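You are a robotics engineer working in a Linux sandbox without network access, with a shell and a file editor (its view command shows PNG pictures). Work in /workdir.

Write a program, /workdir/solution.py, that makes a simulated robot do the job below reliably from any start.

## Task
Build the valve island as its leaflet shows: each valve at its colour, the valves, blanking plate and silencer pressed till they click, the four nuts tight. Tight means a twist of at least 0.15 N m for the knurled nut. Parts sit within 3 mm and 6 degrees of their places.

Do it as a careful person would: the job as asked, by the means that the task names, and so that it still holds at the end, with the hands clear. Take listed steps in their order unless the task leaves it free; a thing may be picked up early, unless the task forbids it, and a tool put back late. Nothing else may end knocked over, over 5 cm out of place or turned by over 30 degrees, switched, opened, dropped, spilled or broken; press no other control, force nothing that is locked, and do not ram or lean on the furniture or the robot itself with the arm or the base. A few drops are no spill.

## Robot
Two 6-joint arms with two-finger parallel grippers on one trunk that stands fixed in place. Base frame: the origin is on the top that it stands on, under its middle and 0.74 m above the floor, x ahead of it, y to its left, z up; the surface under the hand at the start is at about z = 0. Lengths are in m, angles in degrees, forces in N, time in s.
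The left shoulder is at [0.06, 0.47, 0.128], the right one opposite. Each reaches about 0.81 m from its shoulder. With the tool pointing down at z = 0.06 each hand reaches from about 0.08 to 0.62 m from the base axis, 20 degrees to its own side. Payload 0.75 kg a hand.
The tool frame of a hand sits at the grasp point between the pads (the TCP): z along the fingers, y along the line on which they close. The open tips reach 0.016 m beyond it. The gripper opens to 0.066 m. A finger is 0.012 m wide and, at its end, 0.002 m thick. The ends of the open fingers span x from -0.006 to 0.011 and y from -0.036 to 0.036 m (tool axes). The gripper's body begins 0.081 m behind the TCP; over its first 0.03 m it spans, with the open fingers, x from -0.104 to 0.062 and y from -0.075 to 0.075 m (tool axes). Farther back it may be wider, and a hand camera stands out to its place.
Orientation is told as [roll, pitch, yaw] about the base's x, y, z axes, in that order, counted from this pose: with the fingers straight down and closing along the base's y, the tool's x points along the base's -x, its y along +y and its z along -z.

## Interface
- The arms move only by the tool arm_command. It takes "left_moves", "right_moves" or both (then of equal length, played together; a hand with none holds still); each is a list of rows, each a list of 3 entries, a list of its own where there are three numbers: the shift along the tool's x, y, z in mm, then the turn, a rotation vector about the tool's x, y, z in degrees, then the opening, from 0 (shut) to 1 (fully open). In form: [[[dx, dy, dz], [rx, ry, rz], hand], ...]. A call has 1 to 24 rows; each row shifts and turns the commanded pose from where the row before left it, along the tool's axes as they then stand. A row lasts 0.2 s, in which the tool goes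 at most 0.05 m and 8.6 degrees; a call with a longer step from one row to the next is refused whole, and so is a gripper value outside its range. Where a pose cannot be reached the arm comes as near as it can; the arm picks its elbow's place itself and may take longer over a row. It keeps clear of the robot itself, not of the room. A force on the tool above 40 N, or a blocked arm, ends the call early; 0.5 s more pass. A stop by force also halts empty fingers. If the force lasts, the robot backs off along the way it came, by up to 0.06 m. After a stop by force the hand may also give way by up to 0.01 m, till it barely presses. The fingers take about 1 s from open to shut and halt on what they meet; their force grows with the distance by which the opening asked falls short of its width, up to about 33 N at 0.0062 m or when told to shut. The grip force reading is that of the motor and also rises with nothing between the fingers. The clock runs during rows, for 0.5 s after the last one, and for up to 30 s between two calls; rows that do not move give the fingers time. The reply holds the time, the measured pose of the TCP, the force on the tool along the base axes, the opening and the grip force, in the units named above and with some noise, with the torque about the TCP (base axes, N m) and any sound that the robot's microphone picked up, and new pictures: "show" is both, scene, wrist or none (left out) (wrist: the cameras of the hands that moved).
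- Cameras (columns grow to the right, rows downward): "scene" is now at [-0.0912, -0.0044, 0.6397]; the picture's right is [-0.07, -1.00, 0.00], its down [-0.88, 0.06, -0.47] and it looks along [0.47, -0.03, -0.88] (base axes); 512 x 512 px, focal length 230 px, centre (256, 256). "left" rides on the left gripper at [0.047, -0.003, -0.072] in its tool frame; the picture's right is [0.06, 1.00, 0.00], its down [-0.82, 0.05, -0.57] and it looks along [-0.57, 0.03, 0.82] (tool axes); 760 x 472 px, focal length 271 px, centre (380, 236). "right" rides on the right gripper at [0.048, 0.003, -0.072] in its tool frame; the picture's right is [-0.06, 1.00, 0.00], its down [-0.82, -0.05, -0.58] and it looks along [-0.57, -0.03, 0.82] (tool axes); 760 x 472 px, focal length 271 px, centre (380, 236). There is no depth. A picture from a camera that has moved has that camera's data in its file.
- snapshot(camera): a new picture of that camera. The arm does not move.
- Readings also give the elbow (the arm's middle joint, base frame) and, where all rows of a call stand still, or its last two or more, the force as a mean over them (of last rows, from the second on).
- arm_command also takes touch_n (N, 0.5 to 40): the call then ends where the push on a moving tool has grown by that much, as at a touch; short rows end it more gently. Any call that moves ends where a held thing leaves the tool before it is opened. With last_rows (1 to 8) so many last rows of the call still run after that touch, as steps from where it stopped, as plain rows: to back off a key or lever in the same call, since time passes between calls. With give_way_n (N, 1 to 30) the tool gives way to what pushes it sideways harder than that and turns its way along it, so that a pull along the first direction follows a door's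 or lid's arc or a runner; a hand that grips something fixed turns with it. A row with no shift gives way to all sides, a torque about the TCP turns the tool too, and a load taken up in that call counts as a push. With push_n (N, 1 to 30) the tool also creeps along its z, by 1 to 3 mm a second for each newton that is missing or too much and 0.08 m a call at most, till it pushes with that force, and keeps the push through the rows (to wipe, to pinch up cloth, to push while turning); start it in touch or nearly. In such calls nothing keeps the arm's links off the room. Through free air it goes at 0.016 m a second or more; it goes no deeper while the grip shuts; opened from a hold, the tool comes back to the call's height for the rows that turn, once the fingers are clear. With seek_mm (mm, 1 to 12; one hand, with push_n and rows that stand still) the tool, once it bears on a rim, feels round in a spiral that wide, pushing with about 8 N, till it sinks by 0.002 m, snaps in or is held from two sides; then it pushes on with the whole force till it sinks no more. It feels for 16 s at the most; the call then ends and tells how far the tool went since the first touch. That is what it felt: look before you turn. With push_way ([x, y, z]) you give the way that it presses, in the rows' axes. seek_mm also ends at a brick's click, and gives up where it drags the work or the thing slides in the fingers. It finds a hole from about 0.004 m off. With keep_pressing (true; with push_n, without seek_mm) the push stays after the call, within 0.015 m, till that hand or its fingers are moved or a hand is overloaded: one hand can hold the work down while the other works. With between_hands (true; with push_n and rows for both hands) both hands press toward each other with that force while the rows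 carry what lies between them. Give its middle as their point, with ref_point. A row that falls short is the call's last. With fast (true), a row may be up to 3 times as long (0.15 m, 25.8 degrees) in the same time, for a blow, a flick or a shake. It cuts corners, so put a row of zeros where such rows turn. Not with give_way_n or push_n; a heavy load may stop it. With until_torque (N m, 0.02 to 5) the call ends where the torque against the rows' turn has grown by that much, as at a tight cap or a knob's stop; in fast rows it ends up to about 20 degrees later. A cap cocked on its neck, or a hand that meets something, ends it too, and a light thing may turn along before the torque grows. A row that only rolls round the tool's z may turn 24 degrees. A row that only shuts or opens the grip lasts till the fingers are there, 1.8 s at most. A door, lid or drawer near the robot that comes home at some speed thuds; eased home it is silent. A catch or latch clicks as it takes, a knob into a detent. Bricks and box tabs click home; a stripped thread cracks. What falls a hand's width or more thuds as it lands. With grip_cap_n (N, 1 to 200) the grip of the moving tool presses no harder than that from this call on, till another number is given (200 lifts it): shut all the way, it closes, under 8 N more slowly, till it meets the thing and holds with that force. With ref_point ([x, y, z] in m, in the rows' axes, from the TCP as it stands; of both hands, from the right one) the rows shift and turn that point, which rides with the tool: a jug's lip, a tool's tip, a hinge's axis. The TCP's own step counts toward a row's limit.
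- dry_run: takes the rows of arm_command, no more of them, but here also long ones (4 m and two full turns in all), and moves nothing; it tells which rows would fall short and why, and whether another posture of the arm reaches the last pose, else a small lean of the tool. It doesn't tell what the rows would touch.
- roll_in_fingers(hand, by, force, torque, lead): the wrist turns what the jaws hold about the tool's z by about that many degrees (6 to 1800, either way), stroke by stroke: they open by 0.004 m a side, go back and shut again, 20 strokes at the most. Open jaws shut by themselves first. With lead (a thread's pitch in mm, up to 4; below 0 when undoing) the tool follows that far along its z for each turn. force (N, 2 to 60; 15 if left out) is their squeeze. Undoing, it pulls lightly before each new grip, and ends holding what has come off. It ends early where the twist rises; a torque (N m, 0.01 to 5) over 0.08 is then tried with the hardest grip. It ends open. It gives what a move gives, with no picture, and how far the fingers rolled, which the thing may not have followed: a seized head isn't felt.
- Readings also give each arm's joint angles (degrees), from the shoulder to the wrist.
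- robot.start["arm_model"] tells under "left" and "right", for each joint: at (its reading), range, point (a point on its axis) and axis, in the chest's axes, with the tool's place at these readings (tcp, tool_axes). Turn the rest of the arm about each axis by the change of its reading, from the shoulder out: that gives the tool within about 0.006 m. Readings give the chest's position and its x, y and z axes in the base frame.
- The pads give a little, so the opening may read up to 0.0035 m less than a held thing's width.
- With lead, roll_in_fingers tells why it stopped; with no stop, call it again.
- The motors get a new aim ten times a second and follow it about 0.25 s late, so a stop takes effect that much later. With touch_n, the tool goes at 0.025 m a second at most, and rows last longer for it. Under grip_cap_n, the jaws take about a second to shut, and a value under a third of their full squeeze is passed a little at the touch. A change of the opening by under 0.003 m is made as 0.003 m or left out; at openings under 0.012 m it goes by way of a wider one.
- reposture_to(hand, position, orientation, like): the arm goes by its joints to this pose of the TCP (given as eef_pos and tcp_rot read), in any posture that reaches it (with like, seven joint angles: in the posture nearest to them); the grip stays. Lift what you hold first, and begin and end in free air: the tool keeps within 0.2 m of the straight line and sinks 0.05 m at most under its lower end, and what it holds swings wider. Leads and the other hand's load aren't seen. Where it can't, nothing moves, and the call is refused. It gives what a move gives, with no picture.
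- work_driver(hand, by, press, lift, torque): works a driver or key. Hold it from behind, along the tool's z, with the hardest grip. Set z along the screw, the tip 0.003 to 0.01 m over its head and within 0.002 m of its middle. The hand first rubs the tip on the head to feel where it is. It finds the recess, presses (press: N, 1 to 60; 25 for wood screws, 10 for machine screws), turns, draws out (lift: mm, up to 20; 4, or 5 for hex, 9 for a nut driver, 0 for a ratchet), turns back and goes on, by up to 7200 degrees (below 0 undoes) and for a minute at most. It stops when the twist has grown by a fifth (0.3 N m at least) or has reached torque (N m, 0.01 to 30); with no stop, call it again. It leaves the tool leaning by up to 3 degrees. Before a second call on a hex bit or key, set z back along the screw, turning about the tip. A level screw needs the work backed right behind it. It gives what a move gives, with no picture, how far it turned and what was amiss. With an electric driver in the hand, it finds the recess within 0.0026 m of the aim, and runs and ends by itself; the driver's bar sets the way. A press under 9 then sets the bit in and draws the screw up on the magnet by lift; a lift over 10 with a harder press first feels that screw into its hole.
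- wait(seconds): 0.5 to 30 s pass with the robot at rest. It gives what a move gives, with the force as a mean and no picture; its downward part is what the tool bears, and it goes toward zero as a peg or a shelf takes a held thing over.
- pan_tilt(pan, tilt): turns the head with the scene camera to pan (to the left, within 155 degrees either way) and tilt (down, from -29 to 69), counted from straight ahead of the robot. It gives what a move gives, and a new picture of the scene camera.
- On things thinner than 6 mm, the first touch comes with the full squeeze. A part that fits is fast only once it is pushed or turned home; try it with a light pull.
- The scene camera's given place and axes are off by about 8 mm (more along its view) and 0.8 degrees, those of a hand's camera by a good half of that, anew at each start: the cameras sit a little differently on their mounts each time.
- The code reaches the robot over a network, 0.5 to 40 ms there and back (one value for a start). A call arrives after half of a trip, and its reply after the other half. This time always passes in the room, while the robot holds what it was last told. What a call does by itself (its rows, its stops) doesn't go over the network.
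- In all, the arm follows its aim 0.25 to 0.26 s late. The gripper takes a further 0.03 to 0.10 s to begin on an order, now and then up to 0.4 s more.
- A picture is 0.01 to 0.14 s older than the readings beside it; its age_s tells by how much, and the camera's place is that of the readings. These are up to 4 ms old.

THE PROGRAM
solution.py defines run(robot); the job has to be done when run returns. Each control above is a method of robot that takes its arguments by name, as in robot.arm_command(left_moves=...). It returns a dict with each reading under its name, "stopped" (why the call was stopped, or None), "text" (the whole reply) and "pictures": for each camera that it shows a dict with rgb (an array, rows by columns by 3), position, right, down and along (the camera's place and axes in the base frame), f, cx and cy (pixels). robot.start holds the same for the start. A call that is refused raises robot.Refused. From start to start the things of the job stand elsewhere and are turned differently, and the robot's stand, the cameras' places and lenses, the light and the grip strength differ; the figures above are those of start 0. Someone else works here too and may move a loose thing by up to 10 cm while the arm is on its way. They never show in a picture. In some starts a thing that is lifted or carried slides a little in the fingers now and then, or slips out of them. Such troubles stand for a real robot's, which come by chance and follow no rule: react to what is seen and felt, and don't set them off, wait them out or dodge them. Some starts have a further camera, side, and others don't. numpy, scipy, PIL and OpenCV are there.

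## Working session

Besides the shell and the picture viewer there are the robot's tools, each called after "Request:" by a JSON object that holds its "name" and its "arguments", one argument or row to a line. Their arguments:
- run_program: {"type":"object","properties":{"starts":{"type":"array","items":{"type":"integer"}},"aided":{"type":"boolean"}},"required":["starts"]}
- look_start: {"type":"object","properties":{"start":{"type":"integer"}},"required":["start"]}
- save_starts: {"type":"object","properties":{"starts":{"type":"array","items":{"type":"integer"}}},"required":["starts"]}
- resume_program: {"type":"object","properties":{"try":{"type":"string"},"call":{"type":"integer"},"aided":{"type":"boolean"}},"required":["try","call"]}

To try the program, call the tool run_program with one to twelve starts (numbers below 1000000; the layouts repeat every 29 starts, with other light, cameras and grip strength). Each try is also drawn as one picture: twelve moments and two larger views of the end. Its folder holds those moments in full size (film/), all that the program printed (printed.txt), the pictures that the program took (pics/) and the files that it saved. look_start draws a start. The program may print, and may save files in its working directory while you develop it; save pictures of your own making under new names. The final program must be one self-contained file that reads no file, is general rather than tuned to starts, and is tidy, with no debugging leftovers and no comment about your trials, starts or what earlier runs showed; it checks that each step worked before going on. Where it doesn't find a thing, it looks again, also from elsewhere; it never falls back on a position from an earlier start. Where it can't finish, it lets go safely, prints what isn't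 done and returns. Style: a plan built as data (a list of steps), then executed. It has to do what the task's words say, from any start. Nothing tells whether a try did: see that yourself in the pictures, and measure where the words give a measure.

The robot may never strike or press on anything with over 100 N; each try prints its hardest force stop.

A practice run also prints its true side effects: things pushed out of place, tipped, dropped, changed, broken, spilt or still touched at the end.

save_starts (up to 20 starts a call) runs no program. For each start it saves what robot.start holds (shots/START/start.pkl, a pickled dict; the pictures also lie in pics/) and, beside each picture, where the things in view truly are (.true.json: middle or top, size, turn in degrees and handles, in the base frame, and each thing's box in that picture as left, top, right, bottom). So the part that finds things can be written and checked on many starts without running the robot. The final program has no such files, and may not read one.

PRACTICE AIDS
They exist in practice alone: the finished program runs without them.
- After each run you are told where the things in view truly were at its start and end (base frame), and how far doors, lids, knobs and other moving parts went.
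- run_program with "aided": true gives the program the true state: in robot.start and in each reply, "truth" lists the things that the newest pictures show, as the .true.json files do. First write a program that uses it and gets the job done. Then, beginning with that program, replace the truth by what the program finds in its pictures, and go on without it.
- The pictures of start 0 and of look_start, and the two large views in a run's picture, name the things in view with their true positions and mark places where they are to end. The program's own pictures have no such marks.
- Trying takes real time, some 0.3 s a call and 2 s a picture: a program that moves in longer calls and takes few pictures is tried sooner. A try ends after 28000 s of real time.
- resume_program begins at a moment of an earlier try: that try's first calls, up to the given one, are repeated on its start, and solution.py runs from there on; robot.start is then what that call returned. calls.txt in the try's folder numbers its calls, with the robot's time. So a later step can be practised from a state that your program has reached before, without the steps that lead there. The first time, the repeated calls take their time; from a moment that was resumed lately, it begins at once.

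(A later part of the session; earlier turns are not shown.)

```bash
cd /workdir && cat src/a_geometry.py src/b_shapes.py
```

```text
"""Builds the valve island.

Lengths are in mm, forces in N, and poses are 4 x 4 matrices in the base frame. The parts are found by
drawing their shapes and comparing the drawings with the pictures. The manifold doubles as the gauge on
which each arm's joint offsets and camera mount are measured before the work begins.
"""
import functools
import itertools
import math
from collections import namedtuple

import cv2
import numpy as np
from scipy.optimize import least_squares
from scipy.spatial.transform import Rotation

cv2.setNumThreads(1)


# ---------------------------------------------------------------- poses

X, Y, Z = np.eye(3)


def rotation(vector):
    """The matrix of a rotation vector in radians."""
    return cv2.Rodrigues(np.array(vector, float))[0]


def turn(axis, degrees):
    """The pose that turns about an axis through the origin."""
    return pose(axes=rotation(np.asarray(axis) * math.radians(degrees)))


def pose(place=(0, 0, 0), axes=np.eye(3)):
    matrix = np.eye(4)
    matrix[:3, :3], matrix[:3, 3] = axes, place
    return matrix


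def inverse(matrix):
    return pose(-matrix[:3, :3].T @ matrix[:3, 3], matrix[:3, :3].T)


def apply(matrix, points):
    return np.asarray(points) @ matrix[:3, :3].T + matrix[:3, 3]


def as_pose(six):
    """The pose of a shift and a rotation vector."""
    return pose(six[:3], rotation(six[3:]))


def as_six(matrix):
    return np.r_[matrix[:3, 3], Rotation.from_matrix(matrix[:3, :3]).as_rotvec()]


def norm(vectors):
    return np.linalg.norm(vectors, axis=-1)


def unit(vectors):
    return vectors / (norm(vectors)[..., None] + 1e-12)


def angle(a, b):
    """The angle between two directions, in degrees."""
    return math.degrees(math.acos(np.clip(unit(a) @ unit(b), -1, 1)))


def lattice(radius, spacing, u, v):
    """Shifts along two directions that fill a square."""
    ticks = np.arange(-(radius // spacing), radius // spacing + 1) * spacing
    return np.array([a * u + b * v for a in ticks for b in ticks])


def apart(a, b, points):
    """How far the points of a thing lie apart at most between two of its poses."""
    return norm(apply(a, points) - apply(b, points)).max()


def heading(direction):
    return math.degrees(math.atan2(direction[1], direction[0]))


# ---------------------------------------------------------------- the arms' kinematics

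SHOULDER = {"left": pose([60, 470, 128]), "right": pose([60, -470, 128])}
JOINT_SIGNS = {"left": np.array([-1, 1, 1, -1, 1, -1]), "right": np.ones(6)}
UPPER_ARM, FOREARM, HAND = np.array([59.55, 0, 300]), 300.0, 200.0
TOOL_ON_FLANGE = np.array([[0, 0, 1.0], [0, 1, 0], [-1, 0, 0]])
FINGERS_DOWN = np.diag([-1.0, 1, -1])
JOINT_LIMITS = np.radians([[-165, -95, 22, -150, 12, -170], [165, 67, 170, 150, 123, 170]])


def chain(shoulder, joints):
    """The tool's pose, and the places of the elbow and the wrist."""
    waist = rotation(Z * joints[0])
    upper = waist @ rotation(Y * joints[1])
    fore = upper @ rotation(Y * (joints[2] - math.pi / 2))
    rolled = fore @ rotation(X * joints[3])
    hand = rolled @ rotation(Y * joints[4])
    elbow = upper @ UPPER_ARM
    wrist = elbow + fore[:, 0] * FOREARM
    tool = pose(wrist + hand[:, 0] * HAND, hand @ rotation(X * joints[5]) @ TOOL_ON_FLANGE)
    return shoulder @ tool, apply(shoulder, elbow), apply(shoulder, wrist)


def forward(shoulder, joints):
    return chain(shoulder, joints)[0]


def backward(shoulder, tools):
    """The joint angles, elbow up, for one pose of the tool or an array of them; nan beyond the reach."""
    tools = inverse(shoulder) @ tools
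    wrist = tools[..., :3, 3] - HAND * tools[..., :3, 2]
    upper, span = norm(UPPER_ARM), norm(wrist)
    span = np.where((span > 20) & (span < upper + FOREARM), span, np.nan)
    crook = math.atan2(UPPER_ARM[0], UPPER_ARM[2])
    waist = np.arctan2(wrist[..., 1], wrist[..., 0])
    lift = (np.arctan2(norm(wrist[..., :2]), wrist[..., 2]) - crook
            - np.arccos((upper ** 2 + span ** 2 - FOREARM ** 2) / (2 * upper * span)))
    elbow = math.pi + crook - np.arccos((upper ** 2 + FOREARM ** 2 - span ** 2) / (2 * upper * FOREARM))
    pitch = lift + elbow - math.pi / 2
    ahead = np.stack([np.cos(waist) * np.cos(pitch), np.sin(waist) * np.cos(pitch), -np.sin(pitch)], -1)
    left = np.stack([-np.sin(waist), np.cos(waist), 0 * waist], -1)
    m = np.stack([ahead, left, np.cross(ahead, left)], -2) @ tools[..., :3, :3] @ TOOL_ON_FLANGE.T
    return np.stack([waist, lift, elbow, np.arctan2(m[..., 1, 0], -m[..., 2, 0]),
                     np.arccos(np.clip(m[..., 0, 0], -1, 1)), np.arctan2(m[..., 0, 1], m[..., 0, 2])], -1)


def slack(joints):
    """How far the joint that is nearest to its limit is from it, in degrees; below zero where it can't be."""
    room = np.minimum(joints - JOINT_LIMITS[0], JOINT_LIMITS[1] - joints).min(-1)
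    return np.degrees(np.nan_to_num(room, nan=-1))


# ---------------------------------------------------------------- the shapes of the things

# A paint is the colour of a face that looks up and that of an upright one, which mirrors the mat.
MAT = np.array([70, 112, 90], np.float32)
PAINT = {
    "black": ((42, 40, 42), (20, 27, 24)), "hole": ((10, 12, 10), (10, 12, 10)),
    "silver": ((165, 165, 165), (70, 88, 78)), "steel": ((175, 175, 172), (140, 145, 140)),
    "grey": ((130, 130, 132), (85, 95, 90)), "collar": ((85, 85, 87), (55, 62, 58)),
    "white": ((215, 212, 200), (150, 160, 145)), "brass": ((200, 155, 55), (100, 90, 25)),
    "orange": ((235, 110, 55), (170, 85, 40)), "red": ((210, 45, 38), (135, 35, 28)),
    "green": ((45, 150, 62), (22, 100, 35)), "yellow": ((235, 180, 45), (160, 130, 25)),
    "blue": ((35, 105, 210), (18, 72, 135)), "card": ((150, 115, 68), (135, 105, 62)),
}
# Eight corners, the four lower ones first; a radius makes it an upright rod; exact: its edges are fitted.
Solid = namedtuple("Solid", "corners radius paint exact")
FACES = np.array([(0, 1, 2, 3), (4, 5, 6, 7), (0, 1, 5, 4), (1, 2, 6, 5), (2, 3, 7, 6), (3, 0, 4, 7)])
EDGES = [(4, 5), (5, 6), (6, 7), (7, 4), (0, 1), (1, 2), (2, 3), (3, 0), (0, 4), (1, 5), (2, 6), (3, 7)]


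def prism(outline, z, paint, exact=True, radius=0):
    return Solid(np.array([(x, y, level) for level in z for x, y in outline], float), radius, paint, exact)


def box(x, y, z, paint, exact=True, radius=0):
    return prism([(x[0], y[0]), (x[1], y[0]), (x[1], y[1]), (x[0], y[1])], z, paint, exact, radius)


def rod(x, y, radius, z, paint, exact=True):
    return box((x - radius, x + radius), (y - radius, y + radius), z, paint, exact, radius)


def decal(level):
    """The heights of a print on a face."""
    return level, level + 0.05


def moved(solids, where):
    return [solid._replace(corners=apply(where, solid.corners)) for solid in solids]


def hull(solid):
    """Sixteen points that span the solid."""
    if not solid.radius:
        return np.vstack([solid.corners] * 2)
    x, y, _ = solid.corners.mean(0)
    return np.array([(x + solid.radius * math.cos(a), y + solid.radius * math.sin(a), z)
                     for z in solid.corners[[0, 4], 2] for a in np.arange(8) * math.pi / 4])


class Shape:
    """Convex solids in a thing's own frame: they can be drawn, and give points along their edges."""

    def __init__(self, solids, spacing=2.0):
        self.solids, self.spacing = solids, spacing
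        corners = np.array([s.corners for s in solids])
        self.low, self.high = corners.min(1), corners.max(1)
        self.centres = corners.mean(1)
        self.middle = (self.low.min(0) + self.high.max(0)) / 2
        self.size = self.high.max(0) - self.low.min(0)
        faces = corners[:, FACES]
        normals = unit(np.cross(faces[:, :, 2] - faces[:, :, 0], faces[:, :, 3] - faces[:, :, 1]))
        self.normals = normals * np.sign((normals * (faces.mean(2) - self.centres[:, None])).sum(2))[..., None]
        self.levels = (self.normals * faces.mean(2)).sum(2)
        self.radii = np.array([s.radius for s in solids], float)
        self.paints = np.array([PAINT[s.paint] for s in solids], np.float32)
        self.bulky = self.high[:, 2] - self.low[:, 2] > 0.5
        self.hulls = np.array([hull(s) for s, bulky in zip(solids, self.bulky) if bulky])
        self.corners = self.hulls.reshape(-1, 3)
        rows = [row for index, s in enumerate(solids) if s.exact for row in self._edges_of(index, s)]
        self.edges = np.array(rows).reshape(-1, 7)

    def _edges_of(self, index, solid):
        if solid.radius:
            count = max(8, round(2 * math.pi * solid.radius / self.spacing))
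            for z in (self.high[index, 2], self.low[index, 2])[:1 + int(self.bulky[index])]:
                for a in np.arange(count) * 2 * math.pi / count:
                    out = np.array([math.cos(a), math.sin(a), 0])
                    yield (*(np.r_[self.centres[index, :2], z] + solid.radius * out), -out[1], out[0], 0, index)
            return
        for i, j in EDGES[:12 if self.bulky[index] else 4]:
            a, b = solid.corners[[i, j]]
            count = int(norm(b - a) / self.spacing)
            for share in np.linspace(0, 1, count + 1)[1:-1]:
                yield (*(a + (b - a) * share), *unit(b - a), index)

    def outline(self, eye):
        """Rows of point, tangent and solid along all edges, with the rods' outlines as seen from the eye."""
        rows = [self.edges]
        for index in np.flatnonzero((self.radii > 0) & self.bulky):
            toward, radius = (eye - self.centres[index])[:2], self.radii[index]
            if self.solids[index].exact and norm(toward) > 1.5 * radius:
                for sign in (-1, 1):
                    a = math.atan2(toward[1], toward[0]) + sign * math.acos(radius / norm(toward))
                    x, y = self.centres[index, :2] + radius * np.array([math.cos(a), math.sin(a)])
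                    heights = np.arange(self.low[index, 2] + 1, self.high[index, 2] - 0.9, self.spacing)
                    rows += [[(x, y, z, 0, 0, 1, index)] for z in heights]
        return np.vstack(rows)

    def hit(self, eye, rays):
        """For each ray: how far along it the shape begins (inf if nowhere), the solid there and its normal."""
        toward = (rays @ self.normals.reshape(-1, 3).T).reshape(len(rays), -1, 6).astype(np.float32)
        toward[np.abs(toward) < 1e-9] = 1e-9
        reach = (self.levels - self.normals @ eye).astype(np.float32) / toward
        entries = np.where(toward < 0, reach, -np.inf)
        face = entries.argmax(2)
        enter, leave = entries.max(2), np.where(toward > 0, reach, np.inf).min(2)
        round_ = np.flatnonzero(self.radii)
        if len(round_):
            offset = eye[:2] - self.centres[round_, :2]
            a, b = (rays[:, :2] ** 2).sum(1)[:, None] + 1e-12, rays[:, :2] @ offset.T
            root = b * b - a * ((offset ** 2).sum(1) - self.radii[round_] ** 2)
            half = np.sqrt(np.maximum(root, 0))
            near = np.where(root > 0, (-b - half) / a, np.inf)
            face[:, round_] = np.where(near > enter[:, round_], 6, face[:, round_])
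            enter[:, round_] = np.maximum(enter[:, round_], near)
            leave[:, round_] = np.minimum(leave[:, round_], (-b + half) / a)
        enter[(enter >= leave) | (enter <= 0)] = np.inf
        solid = enter.argmin(1)
        every = np.arange(len(rays))
        depth, face = enter[every, solid], face[every, solid]
        normal = self.normals[solid, face % 6]
        wall = (face == 6) & np.isfinite(depth)
        normal[wall] = unit((eye + rays[wall] * depth[wall, None] - self.centres[solid[wall]]) * [1, 1, 0])
        return depth, solid, normal

    def clearance(self, points):
        """How far each point is from the rods, and from the boxes round the other solids."""
        gaps = np.maximum(self.low[self.bulky] - points[:, None], points[:, None] - self.high[self.bulky])
        rods = self.bulky & (self.radii > 0)
        gaps[:, rods[self.bulky], 0] = norm(points[:, None, :2] - self.centres[rods, :2]) - self.radii[rods]
        gaps[:, rods[self.bulky], 1] = -1e3
        return (norm(np.maximum(gaps, 0)) + np.minimum(gaps.max(2), 0)).min(1)


TOP = 34.0  # the manifold's top above the table
STATIONS = {"red": -110, "green": -62, "yellow": -14, "blue": 34, "black": 82}
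PORT = np.array([132, 8, 49.5])
PIN_HEIGHT, STEM_Y, BODY_TOP, STEM_TOP, COIL_HEIGHT = 10.0, 14.0, 32.0, 72.0, 28.0
PINS = [(0, -20), (7, 20)]  # from the middle of a station
ARROW = [(-8.3, -11.8), (8.3, -11.8), (0.05, -25.3), (-0.05, -25.3)]  # printed on the blanking plate
VALVES = [f"{paint} valve" for paint in ("red", "green", "yellow", "blue")]


def manifold_shape():
    solids = [box((-154.2, 154.2), (-41.5, 41.5), (0, TOP), "silver"),
              box((-165, -154), (-8, 8), (9, 25), "brass", False),
              rod(*PORT[:2], 9.4, (TOP, PORT[2]), "brass"), rod(*PORT[:2], 4.5, decal(PORT[2]), "hole", False)]
    for paint, x in STATIONS.items():
        solids += [box((x - 14, x + 14), (-41.5, -32.8), decal(TOP), paint),
                   box((x - 16, x + 16), (-49, -41.5), (11, 23), "collar", False)]
        solids += [rod(x - 4, y, 3, decal(TOP), "hole") for y in (-9, 0, 9)]
        solids += [rod(x + dx, y, 3, (TOP, TOP + PIN_HEIGHT), "steel", False) for dx, y in PINS]
    return Shape(solids, 4.0)


def valve_shape(paint):
    return Shape([box((-14.9, 14.9), (-30, 30), (0, 11.5), "black"),
                  box((-14.9, 14.9), (-30, 30), (11.5, 31.5), "silver"),
                  box((-15.1, 15.1), (-30.1, -19.5), (13, 30.5), paint, False),
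                  box((-14, 14), (-29.7, -2.6), (31.5, 41), paint), rod(0, -16.1, 3.9, decal(41.8), "brass"),
                  rod(0, STEM_Y, 4.35, (31.5, 60), "steel"), rod(0, STEM_Y, 3.9, (60, STEM_TOP), "steel")], 1.5)


def leaflet_shape(length):
    """The leaning sheet, as strips so that the boxes round them follow it, and its stand."""
    strips = [box((-210, 210), (0, 2), (low, min(low + 35, length)), "white") for low in range(0, length, 35)]
    return Shape(moved(strips, turn(X, -27)) + [box((-210, 210), (9, 0.64 * length), (0, 15), "white", False)], 8.0)


def cartons_shape():
    """The two labelled cartons at the back of the bench, likewise as strips."""
    solids = []
    for front, yaw, (depth, width, height) in ((0, -76, 0), -3, (91, 121, 47)), ((6, 87.5, 0), 4, (100, 140, 65)):
        ticks = np.linspace(-width / 2, width / 2, 5)
        strips = [box((0, depth), span, (0, height), "card") for span in zip(ticks, ticks[1:])]
        label = box((-0.1, 0), (-0.38 * width, 0.38 * width), (0.25 * height, 0.75 * height), "white", False)
        solids += moved([*strips, label], pose(front) @ turn(Z, yaw))
    return Shape(solids, 4.0)


SHAPES = {
    "manifold": manifold_shape(),
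    **{kind: valve_shape(kind.split()[0]) for kind in VALVES},
    "blanking plate": Shape([box((-14.8, 14.8), (-29.9, 29.9), (0, 19.3), "black"),
                             *(rod(x, y, 3.2, decal(-0.05), "hole") for x, y in PINS),
                             prism(ARROW, decal(20.6), "white")], 1.5),
    "silencer": Shape([rod(0, 0, 3.7, (0.5, 14.5), "collar"), rod(0, 0, 8.8, (14.5, 21.8), "collar"),
                       rod(0, 0, 8.6, (21.8, 53.3), "white")], 1.5),
    "coil": Shape([box((-13.9, 13.9), (-13.9, 13.9), (0, COIL_HEIGHT), "black"),
                   rod(0, 0, 5.05, decal(COIL_HEIGHT), "hole"), rod(0, 0, 5.05, decal(-0.05), "hole"),
                   box((-8.3, 8.3), (13.9, 25.7), (5, 24.5), "grey"), rod(0, 19.9, 2.8, decal(25.5), "orange")], 1.5),
    "nut": Shape([rod(0, 0, 11.25, (3.5, 13.9), "brass"), rod(0, 0, 8, (0, 3.5), "brass", False),
                  rod(0, 0, 4.1, decal(14), "hole"), rod(0, 0, 4.1, decal(-0.05), "hole")], 1.0),
    "holder": Shape([box((-25, 25), (-22.4, 22.4), (0, 18), "black"), rod(0, 0, 4.6, decal(18), "hole")]),
    "leaflet": leaflet_shape(297), "leaflet's foot": leaflet_shape(70), "cartons": cartons_shape(),
    "wall": Shape([box((125, 300), (-1300, 500), (0, 800), "white")], 100.0),  # in the cartons' frame
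}
FEET = [((-15, 0), 55), ((60, 470), 108), ((60, -470), 108)]  # where the robot stands on the mat
ROUND = ("nut", "silencer")
MARKED = ("coil", "blanking plate")  # only a lamp or an arrow tells which of their sides is up
# For each kind of loose thing, the directions in its own frame that may point up: the usual ones, the others.
UPS = {
    **{kind: ([Z, X, -X], [Y, -Y, np.array([0, 35, -40])]) for kind in VALVES},
    "blanking plate": ([Z], [-Z, X, -X, Y, -Y]), "coil": ([Z], [-Z, X, -X, Y]),
    "silencer": ([Y], [-Z]), "nut": ([Z], [-Z, Y]), "holder": ([Z], []),
}


def resting(kind, up):
    """The pose in which the thing lies on the table with that side up and its middle over the origin."""
    shape, axis = SHAPES[kind], np.cross(up, Z)
    turned = turn(unit(axis) if norm(axis) > 1e-6 else X, angle(up, Z))
    middle = apply(turned, shape.middle)
    return pose([-middle[0], -middle[1], -apply(turned, shape.corners)[:, 2].min()]) @ turned


@functools.cache
def island_shape(mounted):
    """The manifold with the parts of these steps on it."""
    parts = [solid for step in mounted for solid in moved(SHAPES[step.kind].solids, pose(step.seat))]
    return Shape(SHAPES["manifold"].solids + parts, 4.0)


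def fingers_shape(gap):
    """The two fingers in the tool's frame: a wedge each, and its bulky root."""
    solids = []
    for s in (-1, 1):
        y = s * gap / 2
        wedge = [(18.8, y + s * 3.8, -39.4), (-20.5, y + s * 3.5, -39.4), (-20.5, y + s * 20.5, -39.4),
                 (18.8, y + s * 20.8, -39.4), (7.3, y - s * 0.6, 15.5), (-2.8, y - s * 0.6, 15.9),
                 (-2.8, y + s * 0.4, 15.9), (7.3, y + s * 0.4, 15.5)]
        solids += [Solid(np.array(wedge), 0, "black", True),
                   box((-30, 29), sorted((y + s * 2.5, y + s * 25)), (-70, -38), "black", False)]
    return Shape(solids, 1.5)
```

```bash
cd /workdir && cat src/c_vision.py
```

```text
# ---------------------------------------------------------------- seeing

Body = namedtuple("Body", "shape pose")
Edges = namedtuple("Edges", "points tangents change")  # in a body's own frame
Fit = namedtuple("Fit", "pose quality count sharpness")


class View:
    """A picture with its camera's pose. The fingers, if they show, hide what lies behind them."""

    def __init__(self, picture, camera, fingers=None):
        self.rgb, self.f = picture["rgb"], picture["f"]
        self.centre = np.array([picture["cx"], picture["cy"]]) - 0.5
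        self.camera, self.hiding = camera, [fingers] if fingers else []

    @property
    def eye(self):
        return self.camera[:3, 3]

    def pixels(self, points):
        local = apply(inverse(self.camera), points)
        return local[..., :2] / np.maximum(local[..., 2:], 1) * self.f + self.centre

    def rays(self, pixels):
        flat = (np.asarray(pixels, float) - self.centre) / self.f
        return np.concatenate([flat, np.ones_like(flat[..., :1])], -1) @ self.camera[:3, :3].T

    def looks_down_on(self, point):
        return angle(self.eye - point, Z) < 48

    def shows(self, pixels, margin=2):
        return ((pixels > margin) & (pixels < np.array(self.rgb.shape[1::-1]) - 1 - margin)).all(-1)

    def cover(self, bodies, margin=0):
        """The part of the picture that the bodies take up, with a margin in pixels."""
        mask = np.zeros(self.rgb.shape[:2], np.uint8)
        for shape, where in bodies:
            for corners in apply(where, shape.hulls):
                ahead = (corners - self.eye) @ self.camera[:3, 2] > 5
                if ahead.sum() > 2:
                    outline = np.clip(self.pixels(corners[ahead]), -5000, 5000).round().astype(np.int32)
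                    cv2.fillConvexPoly(mask, cv2.convexHull(outline), 1)
        return cv2.dilate(mask, np.ones((2 * margin + 1, 2 * margin + 1)))

    def covers(self, bodies, pixels, margin=0):
        return cv2.remap(self.cover(bodies, margin), pixels.astype(np.float32), None, cv2.INTER_NEAREST) > 0

    def colours(self, pixels, blur=0.0):
        image = self.rgb.astype(np.float32)
        if blur > 0.4:
            image = cv2.GaussianBlur(image, (0, 0), blur)
        return cv2.remap(image, pixels.astype(np.float32), None, cv2.INTER_CUBIC, borderMode=cv2.BORDER_REPLICATE)


def told_camera(picture):
    axes = Rotation.from_matrix(np.array([picture["right"], picture["down"], picture["along"]]).T).as_matrix()
    return pose(np.array(picture["position"]) * 1000, axes)


def draw(bodies, eye, rays):
    """For each ray: the body that it meets first (-1 for the mat), the solid in it, and the colour there."""
    nearest = np.full(len(rays), np.inf)
    body, solid, colour = np.full(len(rays), -1), np.zeros(len(rays), int), np.tile(MAT, (len(rays), 1))
    for index, (shape, where) in enumerate(bodies):
        origin, local = apply(inverse(where), eye), rays @ where[:3, :3]
        near = np.flatnonzero(norm(np.cross(shape.middle - origin, unit(local))) < norm(shape.size) / 2)
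        if len(near):
            depth, solids, normals = shape.hit(origin, local[near])
            first = depth < nearest[near]
            near, solids = near[first], solids[first]
            up = np.clip(normals[first] @ where[2, :3], 0, 1)[:, None]
            nearest[near], body[near], solid[near] = depth[first], index, solids
            colour[near] = shape.paints[solids, 0] * up + shape.paints[solids, 1] * (1 - up)
    return body, solid, colour


def contrast(rgb):
    """Brightness and two hues, each counted from the mat's."""
    def measures(colour):
        total = colour.sum(-1) + 30
        return np.stack([np.log(total), 2.5 * (colour[..., 0] - colour[..., 1]) / total,
                         2.5 * (colour[..., 2] - colour[..., 1]) / total], -1)
    return np.clip(measures(np.maximum(rgb, 0)) - measures(MAT), -1.2, 1.2).astype(np.float32)


def mat_colour(colours):
    """The mat's colour among these: the commonest of the greenish ones."""
    share = colours[:, 1] / np.maximum(colours[:, [0, 2]].mean(1) + 5, 1)
    greenish = colours[(share > 1.08) & (share < 2.2) & (colours[:, 1] > 30)]
    return np.maximum(np.median(greenish if len(greenish) > 20 else colours, 0), 5)


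def search(view, shape, poses, radius, others=(), cells=36, rim=3, weights=(1, 1, 1)):
    """Slides a drawing of the shape in each pose over the table; gives (likeness, pose), the best first."""
    middle = np.mean([apply(p, shape.middle) for p in poses], 0)
    distance = norm(middle - view.eye)
    step = max(norm(shape.size) / cells, 0.7 * distance / view.f)
    corners = np.vstack([apply(p, shape.corners) for p in poses]) - view.eye
    cast = view.eye + corners * (middle[2] - view.eye[2]) / np.minimum(corners[:, 2:], -1)
    inner, slide = min(math.ceil(np.abs(cast - middle).max() / step) + rim, 2 * cells), math.ceil(radius / step)
    ticks = np.arange(-inner - slide, inner + slide + 1) * step
    grid = middle + ticks[None, :, None] * X + ticks[:, None, None] * Y
    pixels, rays = view.pixels(grid), grid - view.eye
    zoom = step * view.f / distance
    colours = view.colours(pixels, 0.4 * zoom)
    clear = view.shows(pixels) & ~view.covers(view.hiding, pixels, 4)
    if clear.sum() < 100:
        return [(0.0, poses[0])]
    seen = contrast(colours * MAT / mat_colour(colours[clear])) * np.float32(weights)
    clear &= ~view.covers(others, pixels, 1)
    seen *= clear[..., None]
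    energy, results = (seen ** 2).sum(2), []
    patch = rays[slide:-slide, slide:-slide]
    for where in poses:
        body, _, colour = draw([Body(shape, where)], view.eye, patch.reshape(-1, 3))
        blurred = cv2.GaussianBlur(colour.reshape(patch.shape), (0, 0), max(0.6, 0.7 / zoom))
        drawn = contrast(blurred) * np.float32(weights)
        mask = cv2.dilate((body == 0).reshape(patch.shape[:2]).astype(np.float32), np.ones((2 * rim + 1,) * 2))
        own = (drawn ** 2).sum(2)
        shown = cv2.matchTemplate(clear.astype(np.float32), own, cv2.TM_CCORR)
        around = cv2.matchTemplate(energy, mask, cv2.TM_CCORR)
        spread = np.maximum(around, 0.2 * own.sum()) * (0.7 * np.maximum(shown, 0) + 0.3 * own.sum())
        likeness = cv2.matchTemplate(seen, drawn, cv2.TM_CCORR) / np.sqrt(spread + 1e-6)
        _, best, _, (column, row) = cv2.minMaxLoc(likeness)
        results.append((best, pose([(column - slide) * step, (row - slide) * step, 0]) @ where))
    return sorted(results, key=lambda result: -result[0])


def visible_edges(view, body, others, faint=False):
    """The body's edges that show, and the change of colour across them; with the faint ones, no change is foretold."""
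    shape, where = body
    eye = apply(inverse(where), view.eye)
    rows = shape.outline(eye)
    pixels = view.pixels(apply(where, rows[:, :3]))
    lengthwise = view.pixels(apply(where, rows[:, :3] + rows[:, 3:6])) - pixels
    distances = norm(rows[:, :3] - eye)
    keep = view.shows(pixels, 6) & (norm(lengthwise) > 0.3 * view.f / distances)
    if faint:
        keep &= shape.hit(eye, unit(rows[:, :3] - eye))[0] > distances - 1.5
    rows, pixels = rows[keep], pixels[keep]
    across = crosswise(view, where, Edges(rows[:, :3], rows[:, 3:6], None))
    rays = view.rays(np.vstack([pixels + offset * across for offset in (-1.2, 1.2, -3.5, 3.5)]))
    drawing = draw([body, *others, *view.hiding], view.eye, rays)
    met, solid, colour = (a.reshape(4, len(pixels), *a.shape[1:]) for a in drawing)
    change = colour[1] - colour[0]
    keep = ((met[:2] == 0) & (solid[:2] == rows[:, 6])).any(0) & (met < 1).all(0)
    if not faint:
        keep &= norm(change) > 0.3 * ((colour[0] + colour[1]).mean(1) / 2 + 25)
        keep &= norm(colour[2] - colour[0]) + norm(colour[3] - colour[1]) < 0.8 * norm(change)
    return Edges(rows[keep, :3], rows[keep, 3:6], change[keep] * (not faint))


def trace(view, body):
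    """The body's edges just where this picture shows them, so that the least slip tells in a later one."""
    edges = visible_edges(view, body, [], faint=True)
    if not len(edges.points):
        return edges
    points, across = apply(body.pose, edges.points), crosswise(view, body.pose, edges)
    pixels, depths = view.pixels(points), (points - view.eye) @ view.camera[:3, 2:3]
    offsets, strength = nearest_edges(view, pixels, across, edges.change, 2)
    points = apply(inverse(body.pose), view.eye + depths * view.rays(pixels + offsets[:, None] * across))
    return Edges(*(column[strength > 0.2] for column in edges._replace(points=points)))


def fit(view, body, looseness, ranges, others=(), axes=np.eye(3), traced=None):
    """Moves the body till its edges, or the traced ones, lie on the picture's; ranges: how far off to look for them.

    looseness: how far it may be off along and about the axes, in mm and degrees.
    The result holds the pose, the share of edge points that were found, their number, and
    the matrix that weighs an error of that pose in its own frame.
    """
    frame = pose(apply(body.pose, body.shape.middle), axes)
    prior = np.diag(1 / np.r_[looseness[:3], np.radians(looseness[3:])] ** 2)
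    six, where = np.zeros(6), body.pose
    for reach in ranges:
        edges = traced or visible_edges(view, Body(body.shape, where), others)
        if len(edges.points) < 12:
            return Fit(body.pose, 0.0, 0, np.zeros((6, 6)))
        pixels, across = view.pixels(apply(where, edges.points)), crosswise(view, where, edges)
        offsets, strength = nearest_edges(view, pixels, across, edges.change, reach)
        targets, points = pixels + offsets[:, None] * across, apply(inverse(frame) @ body.pose, edges.points)

        def misses(values):
            return ((view.pixels(apply(frame @ as_pose(values), points)) - targets) * across).sum(1)

        for width in np.array([1.0, 0.5, 0.25, 0.2]) * reach:
            miss = misses(six)
            slopes = np.array([(misses(six + nudge) - miss) * 1e4 for nudge in np.eye(6) * 1e-4]).T
            weights = strength / (1 + (miss / width) ** 2) ** 2
            normal = slopes.T @ (slopes * weights[:, None])
            six = six - np.linalg.solve(normal + prior, slopes.T @ (weights * miss) + prior @ six)
        where = frame @ as_pose(six) @ inverse(frame) @ body.pose
    found = (np.abs(misses(six)) < 1.0) & (strength > (0.12 if traced else 0.25))
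    carry = np.array([as_six(inverse(frame) @ where @ as_pose(nudge) @ inverse(where) @ frame) * 1e4
                      for nudge in np.eye(6) * 1e-4]).T
    return Fit(where, found.mean(), int(found.sum()), carry.T @ normal @ carry)


def sweep(view, where, edges, frame, shifts, axis, turns):
    """The pose, after one of these shifts and turns in the frame, at which the edges lie best on the picture's."""
    edges = Edges(*(column[::2] for column in edges))
    if len(edges.points) < 6:
        return where
    across = 1.5 * crosswise(view, where, edges)
    turned = np.array([frame @ turn(axis, degrees) @ inverse(frame) @ where for degrees in turns])
    shifts = np.asarray(shifts) @ frame[:3, :3].T
    pixels = view.pixels(np.array([apply(each, edges.points) for each in turned])[:, None] + shifts[:, None])
    before, after = (view.colours((pixels + side * across).reshape(-1, len(across), 2), 1.2) for side in (-1, 1))
    rise = after - before
    clarity = np.minimum(norm(rise) / ((before + after).mean(2) / 2 + 25), 0.5) * agrees(rise, edges.change)
    best_turn, best_shift = divmod(clarity.sum(1).argmax(), len(shifts))
    return pose(shifts[best_shift]) @ turned[best_turn]


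def agrees(rise, change):
    """Whether a step in colour is the one expected: on the whole, or else in hue, which glare and shade leave alone."""
    hue = change - change.mean(-1, keepdims=True)
    return ((rise * change).sum(-1) >= 0) | ((rise * hue).sum(-1) > 3 * norm(rise))


def crosswise(view, where, edges):
    """The directions in the picture that cross the edges of a body in that pose."""
    here, ahead = (view.pixels(apply(where, edges.points + share * edges.tangents)) for share in (0, 0.1))
    return unit(ahead - here) @ np.array([[0, 1], [-1, 0]])


def nearest_edges(view, pixels, across, change, reach):
    """How far across from each pixel the picture changes colour in the way expected, and how clearly."""
    steps = np.arange(-reach - 1.5, reach + 1.6, 0.5)
    colours = view.colours(pixels[:, None] + steps[None, :, None] * across[:, None], 0.7 if reach < 6 else 1.0)
    rise = colours[:, 4:] - colours[:, :-4]
    level = (colours[:, 4:] + colours[:, :-4]).mean(2) / 2 + 25
    size = norm(rise) * agrees(rise, change[:, None])
    offsets = steps[3:-3]
    peak = (size[:, 1:-1] >= size[:, :-2]) & (size[:, 1:-1] > size[:, 2:])
    clarity = np.minimum(size / level, 0.5)[:, 1:-1] * 2 * peak
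    best = (clarity * np.exp(-0.5 * (offsets / (0.7 * reach)) ** 2)).argmax(1)
    every = np.arange(len(pixels))
    before, top, after = size[every, best], size[every, best + 1], size[every, best + 2]
    fine = np.clip(0.25 * (after - before) / np.maximum(2 * top - before - after, 1e-3), -0.25, 0.25)
    return offsets[best] + fine, clarity[every, best]


def patches(view, known, reach):
    """Places on the mat, within reach of the camera, where it shows something other than the known bodies."""
    grid = np.stack([*np.meshgrid(np.arange(-40, 780, 2.0), np.arange(-680, 680, 2.0)), np.full((680, 410), 10.0)], -1)
    pixels = view.pixels(grid)
    usable = (view.shows(pixels) & (norm(grid - view.eye) < reach) & ((grid - view.eye) @ view.camera[:3, 2] > 10)
              & ~view.covers(list(known) + view.hiding, pixels, round(8 * view.f / view.eye[2])))
    for foot, radius in FEET:
        usable &= norm(grid[..., :2] - foot) > radius
    if usable.sum() < 500:
        return []
    colours = np.clip(view.colours(pixels, 0.7), 0, 255)
    mat = mat_colour(colours[usable])
    green = opened(usable & (norm(contrast(colours * MAT / mat) * [0.25, 1, 1]) < 0.18), 9)
    if not green.any():
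        return []
    usable &= cv2.fillConvexPoly(np.zeros_like(green), cv2.convexHull(cv2.findNonZero(green)), 1) > 0
    filled = np.where(usable[..., None], colours, mat)
    around = cv2.medianBlur(filled.astype(np.uint8), 75) + np.float32(1)
    odd = usable & (norm(contrast(filled * MAT / around) * [0.45, 1, 1]) > 0.24)
    odd = opened(cv2.morphologyEx(odd.astype(np.uint8), cv2.MORPH_CLOSE, np.ones((5, 5))), 5)
    count, labels, stats, _ = cv2.connectedComponentsWithStats(odd)
    depth = cv2.distanceTransform(odd, cv2.DIST_L2, 3)
    return [grid.reshape(-1, 3)[(depth * (labels == label)).argmax()] * [1, 1, 0]
            for label in sorted(range(1, count), key=lambda label: -stats[label, 4]) if stats[label, 4] > 50]


def opened(mask, width):
    """The mask without what is narrower than that."""
    return cv2.morphologyEx(mask.astype(np.uint8), cv2.MORPH_OPEN, np.ones((width, width)))


def visibility(view, body, others):
    """The share of the body that the picture shows."""
    corners = body.shape.corners
    points = apply(body.pose, corners + 0.1 * (np.repeat(body.shape.hulls.mean(1), 16, 0) - corners))
    first = draw([body, *others, *view.hiding], view.eye, points - view.eye)[0]
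    return np.mean(view.shows(view.pixels(points)) & ((points - view.eye) @ view.camera[:3, 2] > 10) & (first == 0))


def pixels_round(view, body):
    """A grid of pixels, a millimetre apart at the body, that covers it and a rim round it."""
    pixels = np.clip(view.pixels(apply(body.pose, body.shape.corners)), 0, view.rgb.shape[1::-1])
    step = view.f / norm(apply(body.pose, body.shape.middle) - view.eye)
    ticks = [np.arange(low - 12 * step, high + 12 * step, step) for low, high in zip(pixels.min(0), pixels.max(0))]
    return np.stack(np.meshgrid(*ticks), -1)


def presence(view, body, others):
    """The share of the body's place that looks more like the body than like a gap."""
    grid = pixels_round(view, body)
    rays = view.rays(grid).reshape(-1, 3)
    met, _, there = draw([body, *others, *view.hiding], view.eye, rays)
    there, gone = contrast(there), contrast(draw([*others, *view.hiding], view.eye, rays)[2])
    seen = contrast(view.colours(grid, 0.7).reshape(-1, 3) * MAT / mat_colour(view.rgb[::8, ::8].reshape(-1, 3) + 0.0))
    telling = view.shows(grid).ravel() & (met == 0) & (norm(there - gone) > 0.6)
    return (norm(seen - there) < norm(seen - gone))[telling].sum() / max(telling.sum(), 1)


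def fit_on_seat(view, body, others, play):
    """Fits a body that sits on its seat, where it may be turned by so many degrees."""
    edges = visible_edges(view, body, others, faint=True)
    rough = sweep(view, body.pose, edges, body.pose, lattice(0.5, 0.5, X, Y), Z, np.arange(-play, play + 1, 1.5))
    return fit(view, Body(body.shape, rough), [0.5, 0.5, 0.3, 0.2, 0.2, 3], (3, 2), others, traced=edges)


def evidence(view, body, others):
    """For each square millimetre of the body that shows: how much more like its paint it is than like the mat."""
    grid = pixels_round(view, body)
    met, _, paints = draw([body, *others, *view.hiding], view.eye, view.rays(grid).reshape(-1, 3))
    shown, colours = view.shows(grid).ravel(), view.colours(grid, 0.7).reshape(-1, 3)
    own, bare = shown & (met == 0), shown & (met < 0)
    if not own.any() or not bare.any():
        return np.zeros(1)
    seen, drawn = contrast(colours[own] * MAT / mat_colour(colours[bare])), contrast(paints[own])
    light, hue, paint_hue = seen[:, 0], seen[:, 1:], 0.75 * drawn[:, 1:]
    shadow_hue = np.clip(hue, 0.25 * np.minimum(light, 0)[:, None], 0)
    from_mat = (norm(hue - shadow_hue) / 0.07) ** 2 + (light / np.where(light > 0, 0.35, 0.7)) ** 2
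    from_paint = (norm(hue - paint_hue) / (0.12 + 0.3 * norm(paint_hue))) ** 2 + ((light - drawn[:, 0]) / 0.6) ** 2
    return np.exp(-from_paint / 2) - np.exp(-from_mat / 2)


def lacks_mark(view, body, others):
    """Whether the mark on top of a body, which is its last solid, would have to show in this picture but doesn't."""
    grid = pixels_round(view, body)
    met, solid, paints = draw([body, *others, *view.hiding], view.eye, view.rays(grid).reshape(-1, 3))
    own = view.shows(grid).ravel() & (met == 0)
    mark = own & (solid == len(body.shape.solids) - 1)
    ring = own & ~mark & (cv2.dilate(mark.reshape(grid.shape[:2]).astype(np.uint8), np.ones((7, 7))).ravel() > 0)
    if mark.sum() < 8 or ring.sum() < 8:
        return False
    seen, drawn = (np.median(each[mark], 0) - np.median(each[ring], 0)
                   for each in (view.colours(grid, 0.5).reshape(-1, 3), paints))
    return seen @ drawn < 0.07 * (drawn @ drawn)


def shows_collar(view, nut):
    """Whether the face of a nut that looks toward the camera has the step of its collar, rather than being flat."""
    face = nut @ pose(Z * SHAPES["nut"].size[2] * ((view.eye - nut[:3, 3]) @ nut[:3, 2] > 0))
    radii = np.arange(5.7, 9.5, 0.4)
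    spokes = [[(r * math.cos(a), r * math.sin(a), 0) for r in radii] for a in np.radians(range(0, 360, 15))]
    light = np.log(np.maximum(view.colours(view.pixels(apply(face, spokes)), 0.5).sum(2), 0) + 30).T
    slope, base = np.polyfit(radii, light, 1)
    return np.percentile((light - base - slope * radii[:, None]).std(0), 60) > 0.035


Match = namedtuple("Match", "likeness kind pose")


def recognise(view, place, others, upset):
    """The kinds and resting poses that are most like what the picture shows near the place, the best first."""
    rough, weights = [], (0.4 if view.hiding else 1, 1, 1)
    for kind in UPS:
        for up in UPS[kind][0] + UPS[kind][1] * (kind in upset):
            yaws = [0] if kind in ROUND and abs(up[2]) == 1 else range(0, 360, 30)
            poses = [pose(place) @ turn(Z, yaw) @ resting(kind, up) for yaw in yaws]
            rough += [Match(likeness, kind, where)
                      for likeness, where in search(view, SHAPES[kind], poses, 32, others, 22, 3, weights)[:2]]
    fine = []
    for _, kind, where in sorted(rough, key=lambda match: -match.likeness)[:5]:
        about = pose(apply(where, SHAPES[kind].middle))
        poses = [about @ turn(Z, yaw) @ inverse(about) @ where for yaw in range(-15, 16, 5)]
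        likeness, where = search(view, SHAPES[kind], poses, 8, others, 44, 5, weights)[0]
        fine.append(Match(likeness, kind, where))
    return sorted(fine, key=lambda match: -match.likeness)
```

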